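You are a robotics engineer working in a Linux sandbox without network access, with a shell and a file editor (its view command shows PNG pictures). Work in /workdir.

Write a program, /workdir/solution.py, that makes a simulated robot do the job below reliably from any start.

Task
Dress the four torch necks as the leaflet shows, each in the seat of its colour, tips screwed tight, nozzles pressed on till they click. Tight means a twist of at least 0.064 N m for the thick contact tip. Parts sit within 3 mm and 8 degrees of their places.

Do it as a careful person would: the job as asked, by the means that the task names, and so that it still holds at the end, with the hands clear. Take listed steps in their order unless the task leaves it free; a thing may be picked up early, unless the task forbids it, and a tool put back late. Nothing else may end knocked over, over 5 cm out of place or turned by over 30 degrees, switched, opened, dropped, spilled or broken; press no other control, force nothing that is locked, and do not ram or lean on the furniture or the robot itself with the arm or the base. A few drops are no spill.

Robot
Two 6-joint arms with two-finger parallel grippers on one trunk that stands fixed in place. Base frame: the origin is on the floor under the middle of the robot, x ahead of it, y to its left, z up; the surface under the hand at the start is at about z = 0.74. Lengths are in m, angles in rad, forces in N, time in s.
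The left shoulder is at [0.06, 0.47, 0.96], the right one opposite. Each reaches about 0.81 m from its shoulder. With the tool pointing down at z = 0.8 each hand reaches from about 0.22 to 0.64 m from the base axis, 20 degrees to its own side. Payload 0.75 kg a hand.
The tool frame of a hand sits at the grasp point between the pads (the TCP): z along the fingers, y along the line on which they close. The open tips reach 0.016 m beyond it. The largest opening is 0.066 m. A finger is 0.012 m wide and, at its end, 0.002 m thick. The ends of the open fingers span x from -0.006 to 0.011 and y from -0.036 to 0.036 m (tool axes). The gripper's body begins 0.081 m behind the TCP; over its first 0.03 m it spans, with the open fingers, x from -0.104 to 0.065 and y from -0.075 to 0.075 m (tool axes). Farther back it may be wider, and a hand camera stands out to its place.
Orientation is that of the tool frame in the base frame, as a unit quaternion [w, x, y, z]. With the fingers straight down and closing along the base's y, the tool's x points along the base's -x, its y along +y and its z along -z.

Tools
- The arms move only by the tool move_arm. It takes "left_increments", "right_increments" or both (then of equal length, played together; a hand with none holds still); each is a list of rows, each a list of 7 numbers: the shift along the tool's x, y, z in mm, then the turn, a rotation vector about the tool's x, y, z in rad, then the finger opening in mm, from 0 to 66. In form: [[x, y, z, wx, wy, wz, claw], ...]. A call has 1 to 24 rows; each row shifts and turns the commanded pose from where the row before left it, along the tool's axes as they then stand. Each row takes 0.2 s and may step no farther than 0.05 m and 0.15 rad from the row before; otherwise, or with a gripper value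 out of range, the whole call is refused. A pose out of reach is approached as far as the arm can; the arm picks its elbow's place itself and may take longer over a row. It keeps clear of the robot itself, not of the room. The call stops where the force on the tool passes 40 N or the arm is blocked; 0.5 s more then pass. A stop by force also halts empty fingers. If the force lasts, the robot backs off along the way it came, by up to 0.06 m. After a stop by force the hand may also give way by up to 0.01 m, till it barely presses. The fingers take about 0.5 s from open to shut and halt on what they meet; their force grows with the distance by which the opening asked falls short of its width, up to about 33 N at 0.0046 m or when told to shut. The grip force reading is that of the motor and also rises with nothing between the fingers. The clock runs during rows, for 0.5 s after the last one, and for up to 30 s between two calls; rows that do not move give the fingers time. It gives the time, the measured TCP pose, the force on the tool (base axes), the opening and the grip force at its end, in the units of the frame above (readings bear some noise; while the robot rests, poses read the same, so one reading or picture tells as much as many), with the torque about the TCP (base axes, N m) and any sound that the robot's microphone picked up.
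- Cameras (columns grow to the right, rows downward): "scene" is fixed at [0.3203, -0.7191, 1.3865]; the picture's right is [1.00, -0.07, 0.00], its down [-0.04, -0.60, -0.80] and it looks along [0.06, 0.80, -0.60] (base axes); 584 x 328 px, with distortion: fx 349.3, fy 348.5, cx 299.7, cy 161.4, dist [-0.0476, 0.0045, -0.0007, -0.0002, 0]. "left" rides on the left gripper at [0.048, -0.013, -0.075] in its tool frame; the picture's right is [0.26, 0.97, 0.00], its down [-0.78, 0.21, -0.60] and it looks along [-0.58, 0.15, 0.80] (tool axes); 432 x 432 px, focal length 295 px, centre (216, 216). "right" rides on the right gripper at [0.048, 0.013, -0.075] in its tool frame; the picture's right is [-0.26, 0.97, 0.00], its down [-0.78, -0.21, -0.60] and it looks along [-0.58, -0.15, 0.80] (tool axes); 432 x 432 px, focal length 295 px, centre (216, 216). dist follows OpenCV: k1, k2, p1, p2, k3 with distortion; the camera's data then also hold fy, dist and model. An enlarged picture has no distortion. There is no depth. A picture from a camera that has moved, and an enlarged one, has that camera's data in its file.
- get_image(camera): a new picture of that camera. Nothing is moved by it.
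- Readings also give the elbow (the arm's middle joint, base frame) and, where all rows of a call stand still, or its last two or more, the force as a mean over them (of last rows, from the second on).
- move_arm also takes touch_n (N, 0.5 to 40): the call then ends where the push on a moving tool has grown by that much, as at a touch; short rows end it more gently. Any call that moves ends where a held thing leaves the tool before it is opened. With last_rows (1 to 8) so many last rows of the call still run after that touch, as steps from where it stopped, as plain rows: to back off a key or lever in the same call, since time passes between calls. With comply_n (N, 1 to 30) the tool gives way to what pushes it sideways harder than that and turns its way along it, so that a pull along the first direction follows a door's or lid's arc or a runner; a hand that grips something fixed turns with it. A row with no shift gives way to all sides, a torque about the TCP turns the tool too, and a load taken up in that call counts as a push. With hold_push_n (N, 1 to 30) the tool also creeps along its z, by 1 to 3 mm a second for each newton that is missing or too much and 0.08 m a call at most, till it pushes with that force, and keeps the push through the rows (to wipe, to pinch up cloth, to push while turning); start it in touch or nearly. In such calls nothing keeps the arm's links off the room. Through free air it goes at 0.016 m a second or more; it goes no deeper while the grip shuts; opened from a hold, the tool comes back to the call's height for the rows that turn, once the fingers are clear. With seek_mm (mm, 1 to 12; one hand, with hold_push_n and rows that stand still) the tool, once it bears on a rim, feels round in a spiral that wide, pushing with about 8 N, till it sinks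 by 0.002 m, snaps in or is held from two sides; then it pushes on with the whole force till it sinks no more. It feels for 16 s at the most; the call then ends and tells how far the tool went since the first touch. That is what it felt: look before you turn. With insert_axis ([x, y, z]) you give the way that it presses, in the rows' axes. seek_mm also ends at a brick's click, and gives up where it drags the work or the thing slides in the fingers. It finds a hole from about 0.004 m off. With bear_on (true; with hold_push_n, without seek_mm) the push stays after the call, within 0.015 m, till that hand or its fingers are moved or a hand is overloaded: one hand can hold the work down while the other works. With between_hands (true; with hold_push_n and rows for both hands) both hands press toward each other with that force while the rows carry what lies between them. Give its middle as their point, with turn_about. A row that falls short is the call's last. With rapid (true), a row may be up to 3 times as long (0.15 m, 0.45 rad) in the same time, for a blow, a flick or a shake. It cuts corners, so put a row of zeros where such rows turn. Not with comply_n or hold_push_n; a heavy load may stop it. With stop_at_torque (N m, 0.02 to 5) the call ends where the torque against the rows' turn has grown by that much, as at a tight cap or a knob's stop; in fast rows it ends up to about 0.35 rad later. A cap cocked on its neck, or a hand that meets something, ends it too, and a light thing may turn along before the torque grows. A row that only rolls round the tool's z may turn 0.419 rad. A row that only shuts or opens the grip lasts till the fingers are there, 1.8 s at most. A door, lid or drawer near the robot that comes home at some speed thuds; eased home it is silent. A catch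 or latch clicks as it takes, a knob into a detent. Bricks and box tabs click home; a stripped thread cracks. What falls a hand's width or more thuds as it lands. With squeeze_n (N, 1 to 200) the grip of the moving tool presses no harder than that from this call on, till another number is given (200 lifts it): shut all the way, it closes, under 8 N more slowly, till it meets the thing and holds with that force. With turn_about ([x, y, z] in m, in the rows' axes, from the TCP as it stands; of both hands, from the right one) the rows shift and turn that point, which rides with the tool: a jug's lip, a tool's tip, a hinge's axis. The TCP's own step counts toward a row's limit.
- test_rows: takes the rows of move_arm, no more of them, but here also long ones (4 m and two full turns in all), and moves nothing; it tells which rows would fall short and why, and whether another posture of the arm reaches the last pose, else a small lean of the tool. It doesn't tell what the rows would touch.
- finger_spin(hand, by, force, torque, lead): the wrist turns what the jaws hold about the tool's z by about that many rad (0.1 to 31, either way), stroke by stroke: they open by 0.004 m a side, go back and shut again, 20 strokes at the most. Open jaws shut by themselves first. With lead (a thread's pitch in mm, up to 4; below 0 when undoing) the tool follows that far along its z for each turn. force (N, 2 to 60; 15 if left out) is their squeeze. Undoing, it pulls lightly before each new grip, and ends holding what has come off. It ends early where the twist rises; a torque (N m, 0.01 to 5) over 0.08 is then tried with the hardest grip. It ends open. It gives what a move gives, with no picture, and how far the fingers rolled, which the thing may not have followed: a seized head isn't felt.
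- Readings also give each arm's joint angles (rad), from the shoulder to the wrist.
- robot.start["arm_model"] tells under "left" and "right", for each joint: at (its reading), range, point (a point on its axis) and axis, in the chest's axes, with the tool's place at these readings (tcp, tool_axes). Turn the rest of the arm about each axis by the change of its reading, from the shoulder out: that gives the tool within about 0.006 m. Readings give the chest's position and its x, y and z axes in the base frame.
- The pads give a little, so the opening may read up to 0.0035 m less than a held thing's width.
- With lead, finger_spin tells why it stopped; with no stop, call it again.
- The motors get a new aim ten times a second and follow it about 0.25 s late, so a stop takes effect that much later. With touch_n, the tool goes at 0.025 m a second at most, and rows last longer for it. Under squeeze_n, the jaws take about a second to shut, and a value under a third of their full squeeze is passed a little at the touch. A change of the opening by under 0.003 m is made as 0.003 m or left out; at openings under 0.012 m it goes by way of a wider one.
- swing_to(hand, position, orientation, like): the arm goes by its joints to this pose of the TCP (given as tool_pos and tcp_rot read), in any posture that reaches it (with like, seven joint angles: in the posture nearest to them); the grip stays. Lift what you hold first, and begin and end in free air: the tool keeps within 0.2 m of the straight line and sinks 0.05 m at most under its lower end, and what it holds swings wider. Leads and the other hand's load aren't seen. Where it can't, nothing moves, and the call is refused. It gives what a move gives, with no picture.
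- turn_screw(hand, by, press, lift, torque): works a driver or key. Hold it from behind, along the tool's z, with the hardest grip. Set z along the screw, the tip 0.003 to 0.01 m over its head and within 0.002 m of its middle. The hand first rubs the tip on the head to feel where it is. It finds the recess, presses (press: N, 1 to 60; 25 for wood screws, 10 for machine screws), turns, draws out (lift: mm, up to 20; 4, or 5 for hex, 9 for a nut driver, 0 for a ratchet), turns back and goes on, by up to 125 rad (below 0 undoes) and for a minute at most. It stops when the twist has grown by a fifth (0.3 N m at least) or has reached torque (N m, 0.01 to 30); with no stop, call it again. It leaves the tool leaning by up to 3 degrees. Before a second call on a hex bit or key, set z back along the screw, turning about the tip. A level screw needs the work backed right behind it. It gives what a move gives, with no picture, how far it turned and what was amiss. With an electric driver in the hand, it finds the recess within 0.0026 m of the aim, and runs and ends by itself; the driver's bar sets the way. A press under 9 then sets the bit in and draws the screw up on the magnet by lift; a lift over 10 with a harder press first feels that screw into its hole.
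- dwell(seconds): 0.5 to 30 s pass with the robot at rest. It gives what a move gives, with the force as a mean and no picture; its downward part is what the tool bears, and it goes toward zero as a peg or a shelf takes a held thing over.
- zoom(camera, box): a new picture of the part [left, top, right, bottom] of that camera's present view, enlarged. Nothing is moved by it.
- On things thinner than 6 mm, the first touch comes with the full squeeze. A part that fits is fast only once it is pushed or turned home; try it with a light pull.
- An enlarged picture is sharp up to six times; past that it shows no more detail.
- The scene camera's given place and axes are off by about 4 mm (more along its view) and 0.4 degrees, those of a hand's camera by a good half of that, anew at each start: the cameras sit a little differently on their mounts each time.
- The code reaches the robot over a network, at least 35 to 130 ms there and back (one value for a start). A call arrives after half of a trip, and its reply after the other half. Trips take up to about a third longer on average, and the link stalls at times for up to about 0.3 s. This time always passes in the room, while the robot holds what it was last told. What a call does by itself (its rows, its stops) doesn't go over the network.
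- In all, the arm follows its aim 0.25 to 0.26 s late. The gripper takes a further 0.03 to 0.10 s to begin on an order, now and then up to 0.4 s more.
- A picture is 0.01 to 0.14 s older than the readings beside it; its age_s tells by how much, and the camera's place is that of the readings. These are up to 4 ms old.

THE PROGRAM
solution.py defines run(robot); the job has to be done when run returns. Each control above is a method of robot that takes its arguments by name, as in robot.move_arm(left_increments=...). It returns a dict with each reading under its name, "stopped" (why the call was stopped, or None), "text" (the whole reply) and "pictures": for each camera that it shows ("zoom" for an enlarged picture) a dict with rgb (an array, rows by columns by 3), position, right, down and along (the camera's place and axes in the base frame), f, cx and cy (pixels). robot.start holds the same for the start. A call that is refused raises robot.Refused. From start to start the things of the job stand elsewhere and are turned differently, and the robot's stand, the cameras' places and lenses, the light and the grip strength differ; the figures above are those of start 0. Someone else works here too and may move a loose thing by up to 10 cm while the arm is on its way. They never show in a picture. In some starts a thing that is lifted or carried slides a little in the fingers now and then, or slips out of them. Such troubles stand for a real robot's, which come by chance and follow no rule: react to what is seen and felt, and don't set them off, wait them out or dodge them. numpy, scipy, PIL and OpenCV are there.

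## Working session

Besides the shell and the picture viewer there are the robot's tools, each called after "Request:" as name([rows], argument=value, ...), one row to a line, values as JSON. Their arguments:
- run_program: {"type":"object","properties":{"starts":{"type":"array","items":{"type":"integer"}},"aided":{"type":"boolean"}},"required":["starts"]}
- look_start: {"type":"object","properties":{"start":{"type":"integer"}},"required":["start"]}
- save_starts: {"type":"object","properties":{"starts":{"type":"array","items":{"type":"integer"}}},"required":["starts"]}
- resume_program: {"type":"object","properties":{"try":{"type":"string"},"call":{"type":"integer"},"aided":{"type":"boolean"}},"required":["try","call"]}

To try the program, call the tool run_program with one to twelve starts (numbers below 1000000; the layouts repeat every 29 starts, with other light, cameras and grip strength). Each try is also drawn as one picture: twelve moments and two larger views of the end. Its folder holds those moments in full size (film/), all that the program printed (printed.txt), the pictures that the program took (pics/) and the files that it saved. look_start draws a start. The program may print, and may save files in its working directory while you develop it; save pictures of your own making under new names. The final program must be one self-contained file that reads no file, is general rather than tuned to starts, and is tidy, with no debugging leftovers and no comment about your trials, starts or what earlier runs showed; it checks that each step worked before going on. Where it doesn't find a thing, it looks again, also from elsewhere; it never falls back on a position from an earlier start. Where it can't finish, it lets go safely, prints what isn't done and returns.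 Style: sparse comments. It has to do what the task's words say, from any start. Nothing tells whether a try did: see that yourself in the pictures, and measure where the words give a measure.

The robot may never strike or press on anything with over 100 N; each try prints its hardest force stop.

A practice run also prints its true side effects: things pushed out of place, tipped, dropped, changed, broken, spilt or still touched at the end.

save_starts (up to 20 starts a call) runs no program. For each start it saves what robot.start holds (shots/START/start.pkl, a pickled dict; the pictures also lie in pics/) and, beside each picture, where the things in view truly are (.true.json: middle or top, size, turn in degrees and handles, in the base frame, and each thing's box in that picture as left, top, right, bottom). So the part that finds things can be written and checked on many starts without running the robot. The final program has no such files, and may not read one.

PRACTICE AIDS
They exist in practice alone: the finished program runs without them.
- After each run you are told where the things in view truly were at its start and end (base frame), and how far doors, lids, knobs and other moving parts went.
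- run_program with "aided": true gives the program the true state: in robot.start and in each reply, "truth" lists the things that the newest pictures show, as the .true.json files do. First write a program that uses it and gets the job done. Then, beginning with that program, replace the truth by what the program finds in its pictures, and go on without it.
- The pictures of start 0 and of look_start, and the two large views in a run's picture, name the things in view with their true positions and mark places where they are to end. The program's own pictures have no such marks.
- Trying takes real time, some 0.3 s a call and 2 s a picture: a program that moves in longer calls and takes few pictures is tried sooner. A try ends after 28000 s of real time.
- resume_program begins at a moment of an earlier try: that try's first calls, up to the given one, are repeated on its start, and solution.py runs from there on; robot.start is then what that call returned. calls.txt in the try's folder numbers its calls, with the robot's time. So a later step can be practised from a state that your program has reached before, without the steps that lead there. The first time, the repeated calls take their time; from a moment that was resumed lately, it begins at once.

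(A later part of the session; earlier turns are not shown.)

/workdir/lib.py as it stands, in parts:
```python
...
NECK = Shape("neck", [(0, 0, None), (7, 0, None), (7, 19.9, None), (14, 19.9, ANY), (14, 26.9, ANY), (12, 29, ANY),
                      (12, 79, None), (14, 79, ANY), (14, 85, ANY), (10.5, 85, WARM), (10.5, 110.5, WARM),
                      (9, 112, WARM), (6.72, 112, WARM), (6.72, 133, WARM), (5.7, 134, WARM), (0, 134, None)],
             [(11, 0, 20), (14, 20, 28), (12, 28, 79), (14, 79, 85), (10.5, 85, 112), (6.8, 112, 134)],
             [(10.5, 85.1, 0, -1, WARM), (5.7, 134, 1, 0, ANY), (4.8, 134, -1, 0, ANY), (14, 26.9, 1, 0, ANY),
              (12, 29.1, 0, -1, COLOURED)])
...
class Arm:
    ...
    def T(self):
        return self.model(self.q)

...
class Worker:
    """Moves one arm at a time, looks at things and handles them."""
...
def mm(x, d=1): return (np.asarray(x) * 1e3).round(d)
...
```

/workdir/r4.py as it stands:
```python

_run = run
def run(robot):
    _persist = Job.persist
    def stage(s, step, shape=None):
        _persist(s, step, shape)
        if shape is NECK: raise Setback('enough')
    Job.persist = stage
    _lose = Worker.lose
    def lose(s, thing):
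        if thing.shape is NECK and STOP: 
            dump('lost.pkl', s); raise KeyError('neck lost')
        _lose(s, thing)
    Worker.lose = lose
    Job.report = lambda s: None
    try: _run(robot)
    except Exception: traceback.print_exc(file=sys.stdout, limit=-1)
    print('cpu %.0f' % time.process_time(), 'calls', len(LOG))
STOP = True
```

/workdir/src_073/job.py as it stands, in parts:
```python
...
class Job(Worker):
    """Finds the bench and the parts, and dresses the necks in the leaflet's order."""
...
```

```bash
cd /workdir && awk '{printf "%s:%s ", $1, substr($4,1,2)} NR>420{exit}' runs/073_start101/calls.txt | fold -w 220; wc -l runs/073_start101/calls.txt; sed 's/^STOP = True/STOP = False/' r4.py > r4b.py; ./mk r4b.py
```

```text
1:mo 2:mo 3:mo 4:ge 5:mo 6:ge 7:mo 8:ge 9:mo 10:ge 11:mo 12:ge 13:mo 14:ge 15:mo 16:ge 17:mo 18:ge 19:mo 20:mo 21:ge 22:mo 23:mo 24:ge 25:mo 26:ge 27:mo 28:mo 29:ge 30:mo 31:mo 32:ge 33:mo 34:ge 35:mo 36:ge 37:mo 38:ge 3
9:mo 40:ge 41:mo 42:mo 43:mo 44:ge 45:mo 46:ge 47:mo 48:ge 49:mo 50:ge 51:mo 52:ge 53:mo 54:ge 55:mo 56:ge 57:mo 58:ge 59:mo 60:ge 61:mo 62:mo 63:ge 64:mo 65:ge 66:mo 67:ge 68:mo 69:ge 70:mo 71:ge 72:mo 73:ge 74:mo 75:ge
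 76:mo 77:ge 78:mo 79:ge 80:mo 81:ge 82:mo 83:ge 84:mo 85:ge 86:mo 87:mo 88:mo 89:ge 90:mo 91:ge 92:mo 93:ge 94:mo 95:ge 96:mo 97:ge 98:mo 99:ge 100:mo 101:ge 102:mo 103:ge 104:mo 105:ge 106:mo 107:mo 108:ge 109:mo 110:m
o 111:mo 112:mo 113:mo 114:mo 115:mo 116:mo 117:mo 118:mo 119:mo 120:ge 121:mo 122:mo 123:mo 124:mo 125:mo 126:mo 127:mo 128:mo 129:zo 130:mo 131:ge 132:mo 133:mo 134:mo 135:mo 136:mo 137:mo 138:mo 139:mo 140:mo 141:mo 1
42:ge 143:mo 144:mo 145:mo 146:mo 147:mo 148:mo 149:mo 150:ge 151:mo 152:mo 153:zo 154:mo 155:ge 156:mo 157:mo 158:mo 159:mo 160:mo 161:mo 162:mo 163:mo 164:mo 165:mo 166:mo 167:ge 168:mo 169:mo 170:mo 171:mo 172:mo 173:
mo 174:mo 175:mo 176:mo 177:mo 178:mo 179:mo 180:mo 181:zo 182:mo 183:ge 184:mo 185:mo 186:mo 187:mo 188:mo 189:mo 190:mo 191:mo 192:mo 193:mo 194:mo 195:mo 196:mo 197:ge 198:mo 199:ge 200:mo 201:ge 202:mo 203:ge 204:mo 
205:ge 206:mo 207:mo 208:ge 209:mo 210:ge 211:mo 212:mo 213:ge 214:zo 215:mo 216:ge 217:zo 218:mo 219:ge 220:zo 221:mo 222:mo 223:ge 224:zo 225:mo 226:mo 227:ge 228:zo 229:mo 230:ge 231:mo 232:ge 233:mo 234:ge 235:mo 236
:ge 237:mo 238:ge 239:mo 240:ge 241:mo 242:ge 243:mo 244:ge 245:mo 246:ge 247:mo 248:mo 249:ge 250:mo 251:ge 252:mo 253:ge 254:mo 255:ge 256:mo 257:ge 258:mo 259:ge 260:mo 261:mo 262:ge 263:zo 264:mo 265:ge 266:zo 267:mo
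 268:ge 269:zo 270:mo 271:mo 272:ge 273:zo 274:mo 275:mo 276:ge 277:zo 278:mo 279:ge 280:mo 281:ge 282:mo 283:ge 284:mo 285:ge 286:mo 287:mo 288:mo 289:ge 290:mo 291:ge 292:mo 293:mo 294:mo 295:ge 296:zo 297:mo 298:ge 29
9:zo 300:mo 301:ge 302:zo 303:mo 304:mo 305:ge 306:zo 307:mo 308:mo 309:ge 310:zo 311:mo 312:ge 313:mo 314:ge 315:mo 316:ge 317:mo 318:ge 319:mo 320:ge 321:mo 322:ge 323:mo 324:ge 325:mo 326:ge 327:mo 328:ge 329:mo 330:m
o 331:ge 332:mo 333:ge 334:mo 335:ge 336:mo 337:ge 338:mo 339:ge 340:mo 341:ge 342:mo 343:mo 344:ge 345:zo 346:mo 347:ge 348:zo 349:mo 350:ge 351:zo 352:mo 353:mo 354:ge 355:zo 356:mo 357:mo 358:ge 359:zo 360:mo 361:ge 3
62:mo 363:ge 364:mo 365:ge 366:mo 367:ge 368:mo 369:mo 370:ge 371:mo 372:ge 373:mo 374:mo 375:ge 376:zo 377:mo 378:ge 379:zo 380:mo 381:ge 382:zo 383:mo 384:mo 385:ge 386:zo 387:mo 388:mo 389:ge 390:zo 391:mo 392:ge 393:
mo 394:ge 395:mo 396:ge 397:mo 398:ge 399:mo 400:ge 401:mo 402:ge 403:mo 404:ge 405:mo 406:ge 407:mo 408:ge 409:mo 410:mo 411:ge 412:mo 413:ge 414:mo 415:ge 416:mo 417:ge 418:mo 419:ge 420:mo 421:ge 688 runs/073_start101/calls.txt
```

```bash
cd /workdir && python - <<'E'
s=open('r4b.py').read()
s=s.replace("    Job.report = lambda s: None","""    _survey, n = Job.survey, []
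    def survey(s, views=()):
        n.append(1)
        if len(n) > 2: raise KeyError('too many surveys')
        _survey(s, views)
        print('necks', [(str(t), mm(t.middle, 0), t.T[:3, 2].round(2), str(t.station)) for t in s.world.things if t.shape is NECK])
    Job.survey = survey
    _put = Worker.put
    def put(s, arm, station, *a):
        loose = getattr(arm.held, 'was_loose', False)
        _put(s, arm, station, *a)
        print('put', station)
        if loose: raise KeyError('enough')
    Worker.put = put
    _take = Worker.take
    def take(s, thing, hold):
        thing.was_loose = not thing.station
        _take(s, thing, hold)
    Worker.take = take
    Job.report = lambda s: None""")
open('r4b.py','w').write(s)
E
./mk r4b.py; sed -n 78,92p src/job.py; grep -n "FAILURES =" src/*.py
```

```text
    def get_bearings(self):
        """Finds the bench, which is first sought ahead of the hands, calibrates the arms and sees what lies about."""
        guess, self.views = pose(p=(-0.5, -self.middle, 0)), []
        for arm in self.arms:
            self.rise_and_rest(arm)
        for arm in sorted(self.arms, key=lambda arm: abs(SHOULDER[arm.hand][1] - self.middle)):
            self.find_bench(arm, guess)
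            self.calibrate(arm)
            self.views += self.sweep(arm, OVERVIEW)
            guess = arm.base(arm.errors)
        self.world.leaflet = find_leaflet(self.views) or self.world.leaflet
        read_colours(self.world, self.views)
        self.survey(self.views)
        self.views = []

src/world.py:8:FAILURES = (Setback, ValueError)
```

Request:
resume_program(try="073_start101", call=199)

```text
start 101: the program ran to its end; ended at 397 s after 0 calls; force stops 0; side effects: none; picture: runs/074_start101/film.png
truly, at the start (base frame, m): white torch neck middle [0.45, 0.315, 0.811], turned -70.0 degrees; insulator ring middle [0.402, 0.216, 0.745], turned -123.0 degrees; gas diffuser middle [0.492, -0.145, 0.749], turned 160.0 degrees; blue torch neck middle [0.31, 0.315, 0.811], turned -125.0 degrees; insulator ring middle [0.432, 0.37, 0.745], turned -149.0 degrees; gas diffuser middle [0.55, 0.027, 0.749], turned -23.0 degrees; red torch neck middle [0.52, 0.315, 0.811], turned -30.0 degrees; insulator ring middle [0.253, -0.06, 0.745], turned 180.0 degrees; gas diffuser middle [0.612, -0.176, 0.749], turned -46.0 degrees; green torch neck middle [0.38, 0.315, 0.811], turned -90.0 degrees; insulator ring middle [0.342, 0.203, 0.745], turned -117.0 degrees; gas diffuser middle [0.552, 0.159, 0.749], turned 162.0 degrees; thick contact tip middle [0.58, 0.213, 0.746], turned 139.0 degrees; wide gas nozzle middle [0.545, -0.253, 0.754], turned 139.0 degrees; thick contact tip middle [0.528, 0.207, 0.746], turned -132.0 degrees; wide gas nozzle middle [0.287, -0.162, 0.754], turned -129.0 degrees
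truly, at the end (base frame, m): white torch neck middle [0.45, 0.315, 0.811], turned -70.0 degrees; insulator ring middle [0.416, 0.193, 0.745], turned -73.0 degrees; gas diffuser middle [0.492, -0.145, 0.749], turned 160.0 degrees; blue torch neck middle [0.31, 0.315, 0.811], turned -125.0 degrees; insulator ring middle [0.432, 0.37, 0.745], turned -149.0 degrees; gas diffuser middle [0.299, 0.179, 0.749], turned -19.0 degrees; red torch neck middle [0.52, 0.315, 0.811], turned -30.0 degrees; insulator ring middle [0.253, -0.06, 0.745], turned 180.0 degrees; gas diffuser middle [0.612, -0.176, 0.749], turned -46.0 degrees; green torch neck middle [0.391, 0.226, 0.759], turned 174.0 degrees; insulator ring middle [0.342, 0.203, 0.745], turned -117.0 degrees; gas diffuser middle [0.552, 0.159, 0.749], turned 162.0 degrees; thick contact tip middle [0.58, 0.213, 0.746], turned 139.0 degrees; wide gas nozzle middle [0.545, -0.253, 0.754], turned 139.0 degrees; thick contact tip middle [0.26, 0.137, 0.746], turned 170.0 degrees; wide gas nozzle middle [0.287, -0.162, 0.754], turned -129.0 degrees
Traceback (most recent call last):
  File "solution.py", line 699, in __init__
    self.lens = View(link.now["pictures"][hand])
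                     ~~~~~~~~~~~~~~~~~~~~^^^^^^
KeyError: 'right'
cpu 1 calls 0
```

```bash
cd /workdir && grep -l "pictures" r*.py src/dev.py; grep -n "pictures" -B3 -A6 r[5-8b]*.py | head -70; ls -lt r*.py | head -5
```

```text
r7.py
r8.py
rect.py
src/dev.py
r7.py-4-        job = resumed(robot, STATE); arm = job.holder(); thing = arm.held; arm.resync()
r7.py-5-        seat = job.seat_of(thing); arm.held = None; arm.claw = 1e3 * arm.reading('opening')
r7.py-6-        thing.T, thing.station = seat.T, seat; job.world.things.append(thing)
r7.py:7:        views = job.pictures(arm, thing)
r7.py-8-        dump('askew.pkl', (job, thing, views))
r7.py-9-        t = time.process_time()
r7.py-10-        job.confirm(thing, views)
r7.py-11-        print('seen', thing.home, mm(thing.proud), 'lean', np.degrees(thing.T[:2, 2]), mm(thing.T[:3, 3] - seat.T[:3, 3]), time.process_time() - t)
r7.py-12-        def step():
r7.py-13-            if thing in job.world.things and thing.home: return False
--
r8.py-1-
r8.py-2-def run(robot):
r8.py:3:    link = Link(robot); link.now = dict(robot.start, pictures={'left': robot.get_image(camera='left')['pictures']['left']})
r8.py-4-    arm = Arm(link, 'left'); arm.claw = 0
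r8.py-5-    load = arm.reading("ft_force") @ jacobian(arm.hand, arm.q, (0, 0, 0))
r8.py-6-    arm.resync(-load / arm.STIFFNESS * (1, 1, 0, 0, 0, 0))
r8.py-7-    T0 = arm.T
r8.py-8-    _send = Arm.send
r8.py-9-    def send(s, *a, **k):
-rw-r--r-- 1 agent agent 1304 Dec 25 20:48 r4b.py
-rw-r--r-- 1 agent agent  697 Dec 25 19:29 r8.py
-rw-r--r-- 1 agent agent   50 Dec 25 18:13 r6b.py
-rw-r--r-- 1 agent agent  937 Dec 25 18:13 r7.py
-rw-r--r-- 1 agent agent 1670 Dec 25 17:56 r6.py
```

```bash
cd /workdir && python - <<'E'
s=open('r4b.py').read()
s=s.replace("    _persist = Job.persist","""    robot.start['pictures'] = {h: robot.get_image(camera=h)['pictures'][h] for h in ('left', 'right', 'scene')}
    _persist = Job.persist""")
open('r4b.py','w').write(s)
E
./mk r4b.py; sed -n 10,16p src/job.py
```

```text
    """Finds the bench and the parts, and dresses the necks in the leaflet's order."""

    def __init__(self, robot):
        super().__init__(robot)
        self.routes, self.goal, self.trouble, self.views = None, None, None, []
        self.middle = np.mean([arm.T[1, 3] for arm in self.arms]) - 0.04
```

Request:
resume_program(try="073_start101", call=199)

```text
start 101: the program ran to its end; ended at 994 s after 309 calls; force stops 0; side effects: none; picture: runs/075_start101/film.png
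truly, at the start (base frame, m): white torch neck middle [0.45, 0.315, 0.811], turned -70.0 degrees; insulator ring middle [0.402, 0.216, 0.745], turned -123.0 degrees; gas diffuser middle [0.492, -0.145, 0.749], turned 160.0 degrees; blue torch neck middle [0.31, 0.315, 0.811], turned -125.0 degrees; insulator ring middle [0.432, 0.37, 0.745], turned -149.0 degrees; gas diffuser middle [0.55, 0.027, 0.749], turned -23.0 degrees; red torch neck middle [0.52, 0.315, 0.811], turned -30.0 degrees; insulator ring middle [0.253, -0.06, 0.745], turned 180.0 degrees; gas diffuser middle [0.612, -0.176, 0.749], turned -46.0 degrees; green torch neck middle [0.38, 0.315, 0.811], turned -90.0 degrees; insulator ring middle [0.342, 0.203, 0.745], turned -117.0 degrees; gas diffuser middle [0.552, 0.159, 0.749], turned 162.0 degrees; thick contact tip middle [0.58, 0.213, 0.746], turned 139.0 degrees; wide gas nozzle middle [0.545, -0.253, 0.754], turned 139.0 degrees; thick contact tip middle [0.528, 0.207, 0.746], turned -132.0 degrees; wide gas nozzle middle [0.287, -0.162, 0.754], turned -129.0 degrees
truly, at the end (base frame, m): white torch neck middle [0.475, -0.038, 0.819], turned 89.0 degrees; insulator ring middle [0.416, 0.193, 0.745], turned -73.0 degrees; gas diffuser middle [0.492, -0.145, 0.749], turned 160.0 degrees; blue torch neck middle [0.475, 0.106, 0.819], turned 90.0 degrees; insulator ring middle [0.432, 0.37, 0.745], turned -149.0 degrees; gas diffuser middle [0.299, 0.179, 0.749], turned -19.0 degrees; red torch neck middle [0.475, 0.034, 0.819], turned -90.0 degrees; insulator ring middle [0.253, -0.06, 0.745], turned 180.0 degrees; gas diffuser middle [0.612, -0.176, 0.749], turned -46.0 degrees; green torch neck middle [0.475, 0.178, 0.819], turned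 -91.0 degrees; insulator ring middle [0.342, 0.203, 0.745], turned -117.0 degrees; gas diffuser middle [0.552, 0.159, 0.749], turned 162.0 degrees; thick contact tip middle [0.58, 0.213, 0.746], turned 139.0 degrees; wide gas nozzle middle [0.545, -0.253, 0.754], turned 139.0 degrees; thick contact tip middle [0.26, 0.137, 0.746], turned 170.0 degrees; wide gas nozzle middle [0.287, -0.162, 0.754], turned -129.0 degrees
necks [('blue neck', array([-165.,  245.,  811.]), array([0., 0., 1.]), 'the holder'), ('white neck', array([-95., 245., 811.]), array([0., 0., 1.]), 'the holder'), ('green neck', array([-25., 245., 811.]), array([0., 0., 1.]), 'the holder'), ('red neck', array([ 45., 245., 811.]), array([0., 0., 1.]), 'the holder')]
put the green seat
put the red seat
put the blue seat
setback: the white neck is not where it was seen
necks [('green neck', array([   0., -108.,  819.]), array([0., 0., 1.]), 'the green seat'), ('red neck', array([  0., -36., 819.]), array([0., 0., 1.]), 'the red seat'), ('blue neck', array([  0.,  36., 819.]), array([0., 0., 1.]), 'the blue seat'), ('white neck', array([-84., 156., 758.]), array([-0.1 , -0.98, -0.19]), 'None')]
put the white seat
Traceback (most recent call last):
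  File "solution.py", line 2755, in put
    if loose: raise KeyError('enough')
              ^^^^^^^^^^^^^^^^^^^^^^^^
KeyError: 'enough'
cpu 127 calls 306
```

```bash
cd /workdir && cat src/{kin,view,shapes,world,arm,bench,parts,find,plan,skills,job}.py > solution.py && python -m py_compile solution.py && awk 'length>120' solution.py | wc -l; diff final_073.py solution.py; cp solution.py final_076.py
```

```text
0
1054a1055,1066
> def fit_aslant(shape, T, sights):
>     """Fits a long part that lies near T, with its height and slope free."""
>     middle, yaw = apply(T, shape.length / 2 * EZ), np.arctan2(T[1, 2], T[0, 2])
> 
>     def fit(turn_, slope, along):
>         def place(x):
>             R = rz(yaw + turn_ + x[3]) @ ry(np.pi / 2 + x[4])
>             return pose(R, middle + x[:3] + (along - shape.length / 2) * R[:, 2])
>         return fit_shape(shape, sights, place, [0.01] * 3 + [0.3] * 2, (8, 4, 2, 1.5), start=(0, 0, 0, 0, slope))
>     return max(map(fit, *combinations((-0.15, 0.15), (-0.25, 0, 0.25), (-0.008, 0.008))), key=support)
> 
> 
1203,1204c1215,1216
< def warmth(rgb):
<     """How much each pixel looks like copper or like the orange of the rings."""
---
> def warmth(rgb, reddest=0.06, yellowest=0.68):
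>     """How much each pixel has a hue in this range; by default that of copper and of the orange rings."""
1207c1219
<     return strength * np.clip((0.68 - hue) / 0.08, 0, 1) * np.clip((hue - 0.06) / 0.06, 0, 1)
---
>     return strength * np.clip((yellowest - hue) / 0.08, 0, 1) * np.clip((hue - reddest) / 0.06, 0, 1)
1211c1223
<     """Maps of a patch of the table, merged from several views: warmth, local lightness, detail, lightness."""
---
>     """Maps of a patch of the table, merged from several views: warmth, local lightness, detail, lightness, brass."""
1227c1239,1240
<             layers = np.dstack([warmth(v.rgb), 2.5 * light, np.maximum(6 * detail - 0.4, 0), 2 * (grey - usual)])
---
>             layers = np.dstack([warmth(v.rgb), 2.5 * light, np.maximum(6 * detail - 0.4, 0), 2 * (grey - usual),
>                                 warmth(v.rgb, 0.56, 1.05)])
1269c1282,1284
<     return 0.014, [(2, 0.9, body), (0, -1, body), (2, -0.9, far & ~near)]
---
>     brass = band(u, v, 12, 60, 9, 6) | band(u, v, -64, -52, 6, 6)
>     return 0.016, [(2, 0.4, body), (2, -0.4, far & ~near), (4, 1, brass), (4, -0.7, band(u, v, -38, 2, 11, 11)),
>                    (4, -0.7, far & ~near)]
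1282c1297
<     yaws = [0] if upright else np.arange(0, 6.28 if shape in (NOZZLE, DIFFUSER) else 3.14, np.pi / 12)
---
>     yaws = [0] if upright else np.arange(0, 6.28 if shape in (NECK, NOZZLE, DIFFUSER) else 3.14, np.pi / 12)
1321,1322c1336,1339
<             best = sorted(views, key=lambda v: -clearness(world, v, thing))[:3]
<             fitted, share, _ = fit_on_table(shape, T, [sight(world, v) for v in best], (4, 2, 1.5), False)
---
>             sights = [sight(world, v) for v in sorted(views, key=lambda v: -clearness(world, v, thing))[:3]]
>             fitted, share, _ = fit = fit_on_table(shape, T, sights, (4, 2, 1.5), False)
>             if shape is NECK and score > 0.45:
>                 fitted, share, _ = max(fit, fit_aslant(shape, T, sights), key=support)
```

Request:
run_program(starts=[116,106,80,82])

```text
start 116: the program ran to its end; ended at 3123 s after 1695 calls; force stops 0; side effects: none; picture: runs/076_start116/film.png
truly, at the start (base frame, m): white torch neck middle [0.5, 0.265, 0.811], turned -70.0 degrees; insulator ring middle [0.629, 0.141, 0.745], turned 88.0 degrees; gas diffuser middle [0.594, -0.113, 0.749], turned -132.0 degrees; blue torch neck middle [0.36, 0.265, 0.811], turned -125.0 degrees; insulator ring middle [0.316, -0.09, 0.745], turned -31.0 degrees; gas diffuser middle [0.351, 0.038, 0.749], turned -39.0 degrees; red torch neck middle [0.57, 0.265, 0.811], turned -30.0 degrees; insulator ring middle [0.355, -0.016, 0.745], turned -119.0 degrees; gas diffuser middle [0.455, 0.087, 0.749], turned -87.0 degrees; green torch neck middle [0.43, 0.265, 0.811], turned -90.0 degrees; insulator ring middle [0.408, 0.147, 0.745], turned -70.0 degrees; gas diffuser middle [0.643, -0.193, 0.749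], turned 53.0 degrees; thick contact tip middle [0.647, -0.102, 0.746], turned -142.0 degrees; wide gas nozzle middle [0.537, -0.258, 0.754], turned -117.0 degrees; thick contact tip middle [0.291, -0.023, 0.746], turned -13.0 degrees; wide gas nozzle middle [0.338, -0.29, 0.754], turned 27.0 degrees
truly, at the end (base frame, m): white torch neck middle [0.525, 0.128, 0.819], turned -90.0 degrees; insulator ring middle [0.525, -0.016, 0.842], turned 149.0 degrees; blue torch neck middle [0.525, 0.056, 0.819], turned -91.0 degrees; insulator ring middle [0.525, 0.056, 0.842], turned -1.0 degrees; red torch neck middle [0.525, -0.016, 0.819], turned -91.0 degrees; insulator ring middle [0.525, -0.088, 0.842], turned -151.0 degrees; green torch neck middle [0.525, -0.088, 0.819], turned 90.0 degrees; insulator ring middle [0.525, 0.128, 0.842], turned -21.0 degrees; thick contact tip middle [0.525, -0.088, 0.895], turned -100.0 degrees; wide gas nozzle middle [0.525, -0.089, 0.881], turned -140.0 degrees; wide gas nozzle middle [0.525, -0.016, 0.88], turned -152.0 degrees; thick contact tip middle [0.525, 0.128, 0.895], turned 136.0 degrees; wide gas nozzle middle [0.525, 0.056, 0.881], turned -153.0 degrees; wide gas nozzle middle [0.525, 0.128, 0.88], turned -172.0 degrees; yellow roll box middle [0.335, -0.44, 0.755], turned -82.0 degrees; blue hose plug middle [0.295, 0.49, 0.747], turned -180.0 degrees
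setback: the ring is not where it was seen
setback: the fingers have missed the tip
All four necks are dressed.

start 106: the program ran to its end; ended at 2795 s after 1457 calls; force stops 0; side effects: none; picture: runs/076_start106/film.png
truly, at the start (base frame, m): white torch neck middle [0.45, 0.115, 0.811], turned -70.0 degrees; insulator ring middle [0.277, 0.048, 0.745], turned 72.0 degrees; gas diffuser middle [0.462, -0.38, 0.749], turned -179.0 degrees; blue torch neck middle [0.31, 0.115, 0.811], turned -125.0 degrees; insulator ring middle [0.424, -0.143, 0.745], turned -5.0 degrees; gas diffuser middle [0.35, -0.29, 0.749], turned -54.0 degrees; red torch neck middle [0.52, 0.115, 0.811], turned -30.0 degrees; insulator ring middle [0.541, -0.048, 0.745], turned 1.0 degrees; gas diffuser middle [0.364, -0.342, 0.749], turned 124.0 degrees; green torch neck middle [0.38, 0.115, 0.811], turned -90.0 degrees; insulator ring middle [0.267, -0.013, 0.745], turned 146.0 degrees; gas diffuser middle [0.406, -0.087, 0.749], turned 19.0 degrees; thick contact tip middle [0.568, -0.103, 0.746], turned 29.0 degrees; wide gas nozzle middle [0.618, -0.362, 0.754], turned 33.0 degrees; thick contact tip middle [0.539, -0.148, 0.746], turned -126.0 degrees; wide gas nozzle middle [0.516, -0.4, 0.754], turned 104.0 degrees
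truly, at the end (base frame, m): white torch neck middle [0.475, -0.022, 0.819], turned -91.0 degrees; gas diffuser middle [0.475, -0.022, 0.873], turned -93.0 degrees; blue torch neck middle [0.475, -0.094, 0.819], turned -91.0 degrees; insulator ring middle [0.475, -0.094, 0.842], turned -35.0 degrees; insulator ring middle [0.475, -0.021, 0.842], turned 59.0 degrees; green torch neck middle [0.475, -0.238, 0.819], turned -90.0 degrees; insulator ring middle [0.475, -0.238, 0.842], turned 124.0 degrees; wide gas nozzle middle [0.475, -0.022, 0.88], turned -152.0 degrees; thick contact tip middle [0.475, -0.166, 0.895], turned -130.0 degrees; wide gas nozzle middle [0.475, -0.166, 0.881], turned -135.0 degrees; thick contact tip middle [0.475, -0.022, 0.895], turned -175.0 degrees; wide gas nozzle middle [0.476, -0.093, 0.881], turned -149.0 degrees; thick contact tip middle [0.475, -0.238, 0.895], turned -138.0 degrees; wide gas nozzle middle [0.476, -0.238, 0.881], turned -159.0 degrees; yellow roll box middle [0.285, -0.59, 0.755], turned -82.0 degrees; yellow hose plug middle [0.29, 0.34, 0.747], turned -180.0 degrees
setback: the tip is not where it was seen
setback: the hand does not get to the ring
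setback: stopped in row 6 (right hand): the held thing left the tool; the commanded pose is now the measured one
All four necks are dressed.

start 80: the program ran to its end; ended at 2589 s after 1338 calls; force stops 0; side effects: none; picture: runs/076_start80/film.png
truly, at the start (base frame, m): white torch neck middle [0.45, 0.115, 0.811], turned -70.0 degrees; insulator ring middle [0.3, -0.031, 0.745], turned 163.0 degrees; gas diffuser middle [0.541, -0.284, 0.749], turned 157.0 degrees; blue torch neck middle [0.31, 0.115, 0.811], turned -125.0 degrees; insulator ring middle [0.378, -0.334, 0.745], turned -66.0 degrees; gas diffuser middle [0.275, -0.29, 0.749], turned -7.0 degrees; red torch neck middle [0.52, 0.115, 0.811], turned -30.0 degrees; insulator ring middle [0.248, -0.046, 0.745], turned -172.0 degrees; gas diffuser middle [0.347, -0.269, 0.749], turned -34.0 degrees; green torch neck middle [0.38, 0.115, 0.811], turned -90.0 degrees; insulator ring middle [0.416, -0.245, 0.745], turned -51.0 degrees; gas diffuser middle [0.554, -0.165, 0.749], turned -97.0 degrees; thick contact tip middle [0.356, 0.239, 0.746], turned 140.0 degrees; wide gas nozzle middle [0.439, -0.35, 0.754], turned -171.0 degrees; thick contact tip middle [0.558, -0.082, 0.746], turned 88.0 degrees; wide gas nozzle middle [0.481, -0.413, 0.754], turned -110.0 degrees
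truly, at the end (base frame, m): white torch neck middle [0.475, -0.022, 0.819], turned -91.0 degrees; blue torch neck middle [0.475, -0.094, 0.819], turned -91.0 degrees; insulator ring middle [0.475, -0.238, 0.842], turned -150.0 degrees; red torch neck middle [0.475, -0.166, 0.819], turned -91.0 degrees; insulator ring middle [0.475, -0.166, 0.842], turned 86.0 degrees; green torch neck middle [0.475, -0.238, 0.819], turned -90.0 degrees; thick contact tip middle [0.475, -0.238, 0.895], turned -147.0 degrees; wide gas nozzle middle [0.476, -0.166, 0.881], turned -154.0 degrees; wide gas nozzle middle [0.475, -0.094, 0.88], turned -154.0 degrees; wide gas nozzle middle [0.476, -0.237, 0.881], turned -133.0 degrees; yellow roll box middle [0.285, -0.59, 0.755], turned -82.0 degrees; yellow hose plug middle [0.29, 0.341, 0.747], turned -180.0 degrees; blue hose plug middle [0.245, 0.341, 0.747], turned -180.0 degrees; red hose plug middle [0.335, 0.341, 0.747], turned -180.0 degrees; black signal plug middle [0.38, 0.341, 0.747], turned 178.0 degrees; shipping label middle [0.5, -0.635, 0.815], turned -90.0 degrees
All four necks are dressed.

start 82: the program ran to its end; ended at 2597 s after 1377 calls; force stops 0; side effects: none; picture: runs/076_start82/film.png
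truly, at the start (base frame, m): white torch neck middle [0.5, 0.365, 0.811], turned -70.0 degrees; insulator ring middle [0.288, 0.421, 0.745], turned -33.0 degrees; gas diffuser middle [0.586, -0.097, 0.749], turned 34.0 degrees; blue torch neck middle [0.36, 0.365, 0.811], turned -125.0 degrees; insulator ring middle [0.4, -0.192, 0.745], turned 94.0 degrees; gas diffuser middle [0.598, 0.014, 0.749], turned -23.0 degrees; red torch neck middle [0.57, 0.365, 0.811], turned -30.0 degrees; insulator ring middle [0.38, 0.112, 0.745], turned 88.0 degrees; gas diffuser middle [0.317, 0.086, 0.749], turned -141.0 degrees; green torch neck middle [0.43, 0.365, 0.811], turned -90.0 degrees; insulator ring middle [0.325, -0.021, 0.745], turned 102.0 degrees; gas diffuser middle [0.291, 0.041, 0.749], turned 156.0 degrees; thick contact tip middle [0.448, -0.019, 0.746], turned 79.0 degrees; wide gas nozzle middle [0.657, -0.135, 0.754], turned 61.0 degrees; thick contact tip middle [0.497, 0.283, 0.746], turned -168.0 degrees; wide gas nozzle middle [0.304, -0.109, 0.754], turned -68.0 degrees
truly, at the end (base frame, m): white torch neck middle [0.525, 0.228, 0.819], turned -91.0 degrees; insulator ring middle [0.525, 0.084, 0.842], turned 61.0 degrees; blue torch neck middle [0.525, 0.156, 0.819], turned -91.0 degrees; insulator ring middle [0.525, 0.012, 0.842], turned -178.0 degrees; red torch neck middle [0.525, 0.084, 0.819], turned 89.0 degrees; insulator ring middle [0.525, 0.155, 0.842], turned 60.0 degrees; green torch neck middle [0.525, 0.012, 0.819], turned 89.0 degrees; thick contact tip middle [0.525, 0.012, 0.895], turned -127.0 degrees; wide gas nozzle middle [0.526, 0.156, 0.881], turned 88.0 degrees; wide gas nozzle middle [0.525, 0.085, 0.881], turned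 155.0 degrees; wide gas nozzle middle [0.525, 0.012, 0.88], turned -122.0 degrees; wide gas nozzle middle [0.525, 0.228, 0.88], turned 95.0 degrees; blue tip box middle [0.33, -0.438, 0.752], turned -96.0 degrees; yellow roll box middle [0.335, -0.34, 0.755], turned -82.0 degrees; orange nozzle box middle [0.425, -0.425, 0.755], turned -86.0 degrees; brown carton left bottom flap middle [0.363, -0.59, 0.748], turned to 0.0 degrees (shut 90.0, open 0.0)
truly, parts that move: brown carton left bottom flap turns from 90 (shut) to 0 (open) degrees: 0 at the start, 0 to 0 on the way, 0 at the end
setback: stopped in row 8 (left hand): the held thing left the tool; the commanded pose is now the measured one
setback: stopped in row 5 (left hand): the held thing left the tool; the commanded pose is now the measured one
setback: the nozzle has moved
All four necks are dressed.
```

```bash
cd /workdir && cmp solution.py final_076.py && echo same; ls -ltr --time-style=full-iso runs/068_*/printed.txt runs/073_*/printed.txt runs/076_*/printed.txt | awk '{print substr($7,1,8), $9}'; python - <<'E'
import glob,cv2,numpy as np,os
rows=[]
for d in ['076_start116','076_start106','076_start80','076_start82','073_start132','073_start105','073_start78','068_start99','068_start104']:
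    fs=sorted(glob.glob(f'runs/{d}/pics/*_zoom.png'),key=lambda f:int(os.path.basename(f).split('_')[0]))[-4:]
    ims=[cv2.resize(cv2.imread(f),(200,200)) for f in fs]
    cv2.putText(ims[0],d[4:],(3,16),0,0.55,(0,255,255),2)
    rows.append(np.hstack(ims))
rows.append(np.zeros_like(rows[0]))
cv2.imwrite('v/a.jpg',np.hstack([np.vstack(rows[:5]),np.vstack(rows[5:])]))
E
```

```text
same
18:52:35 runs/068_start103/printed.txt
18:56:24 runs/068_start90/printed.txt
18:56:59 runs/068_start92/printed.txt
18:59:30 runs/068_start93/printed.txt
19:00:55 runs/068_start104/printed.txt
19:01:28 runs/068_start99/printed.txt
19:01:54 runs/068_start95/printed.txt
19:03:47 runs/068_start102/printed.txt
19:05:53 runs/068_start91/printed.txt
19:07:23 runs/068_start94/printed.txt
19:08:30 runs/068_start100/printed.txt
19:17:10 runs/068_start97/printed.txt
20:29:55 runs/073_start101/printed.txt
20:37:45 runs/073_start105/printed.txt
20:39:58 runs/073_start132/printed.txt
20:41:10 runs/073_start78/printed.txt
21:34:20 runs/076_start82/printed.txt
21:34:53 runs/076_start80/printed.txt
21:36:18 runs/076_start106/printed.txt
21:40:43 runs/076_start116/printed.txt
```

View /workdir/v/a.jpg

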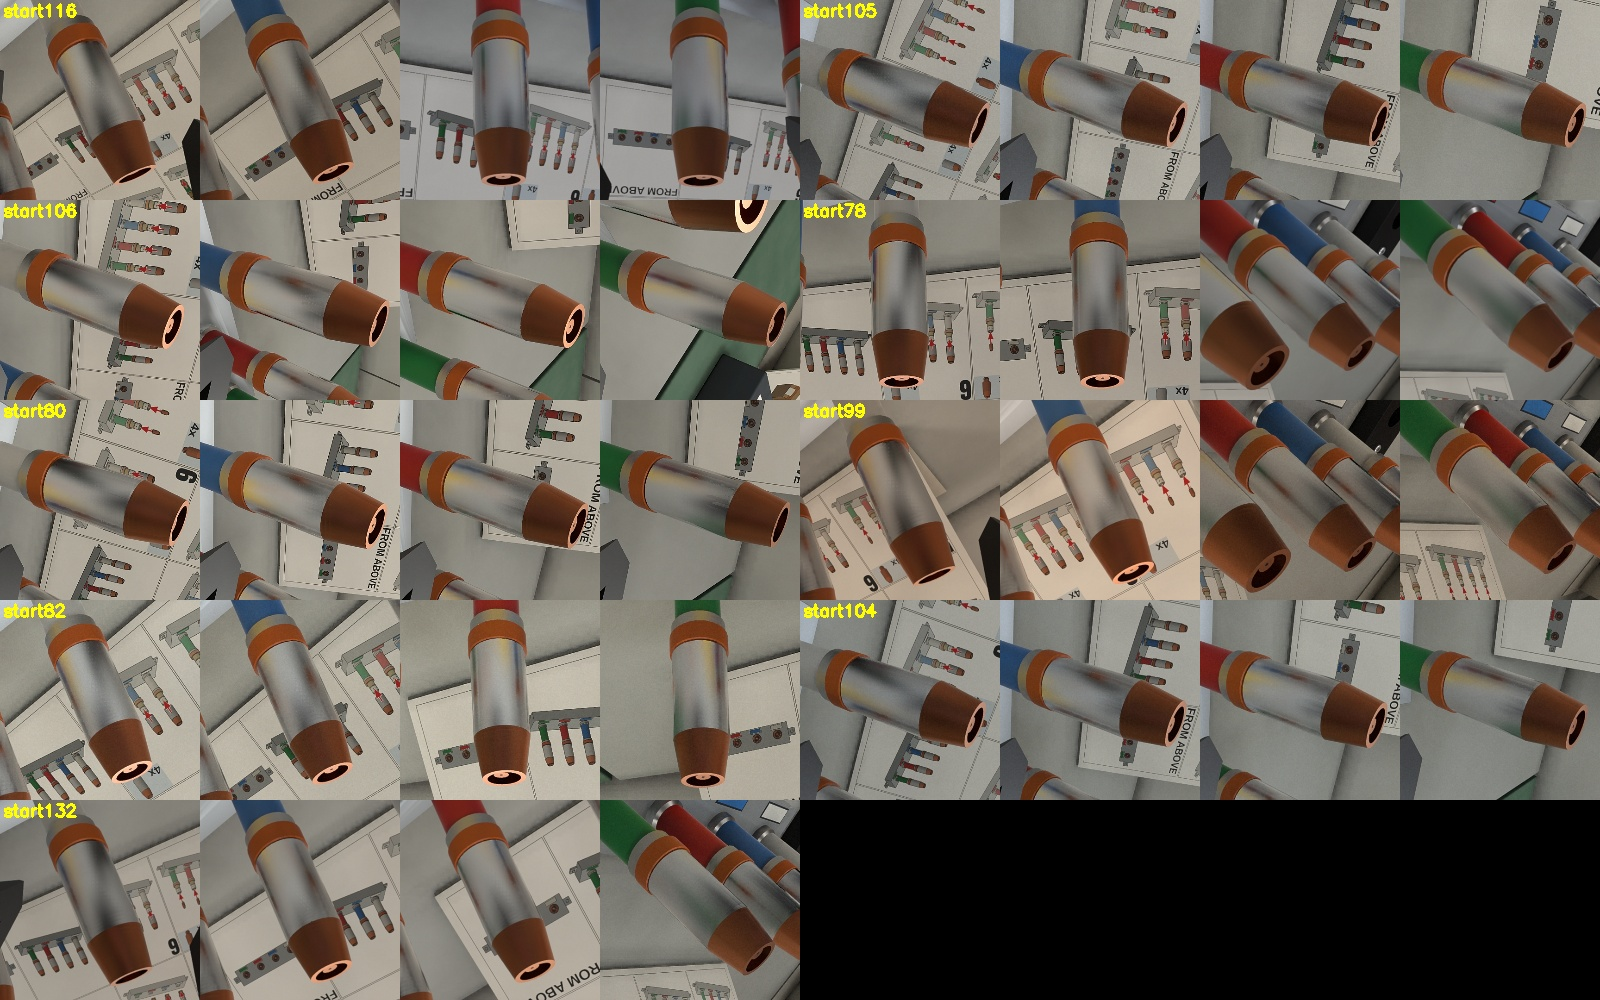

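View /workdir/runs/076_start80/film.png

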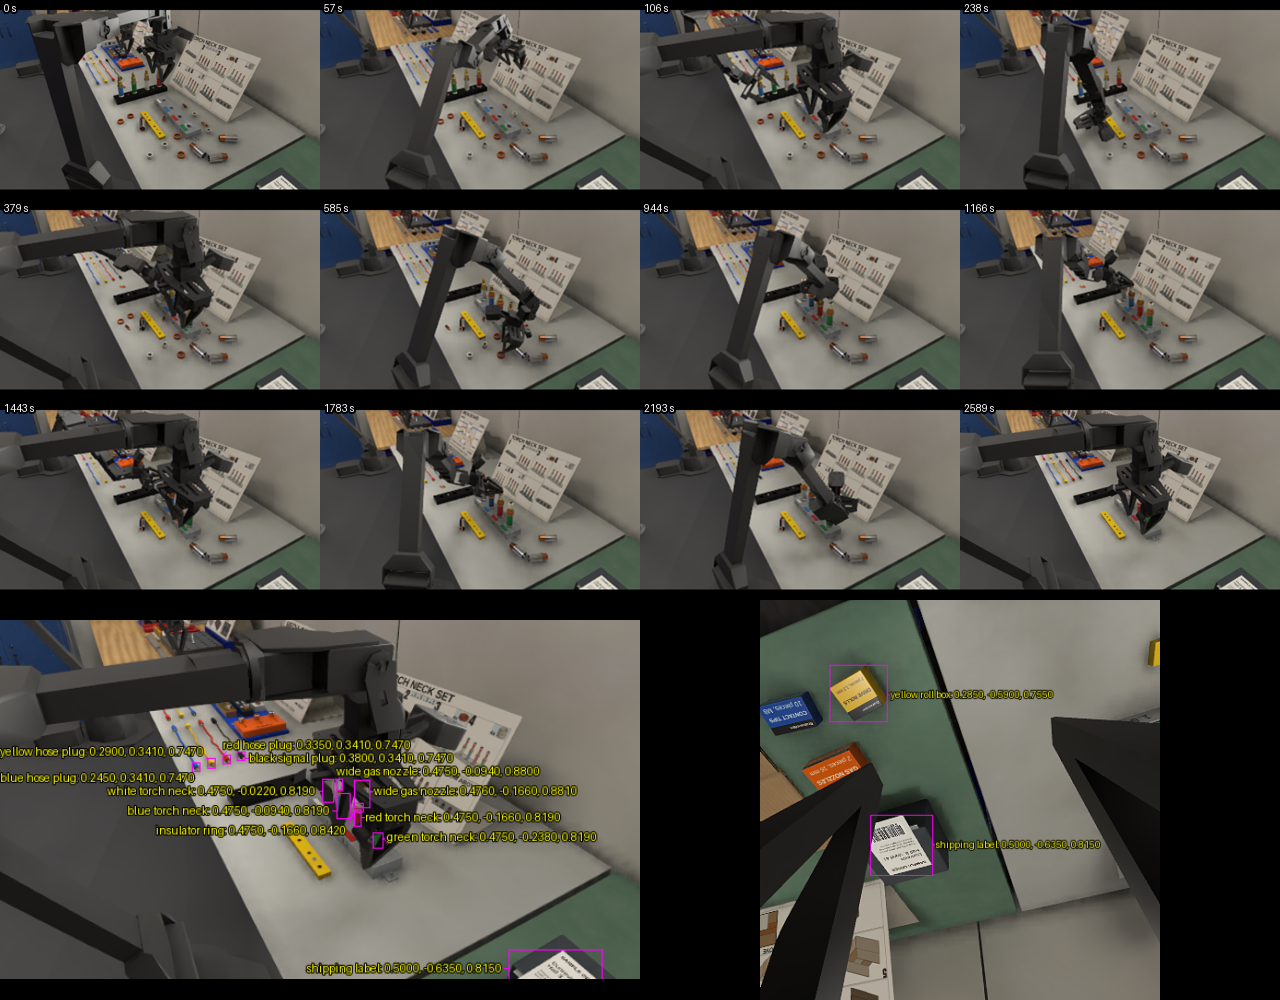

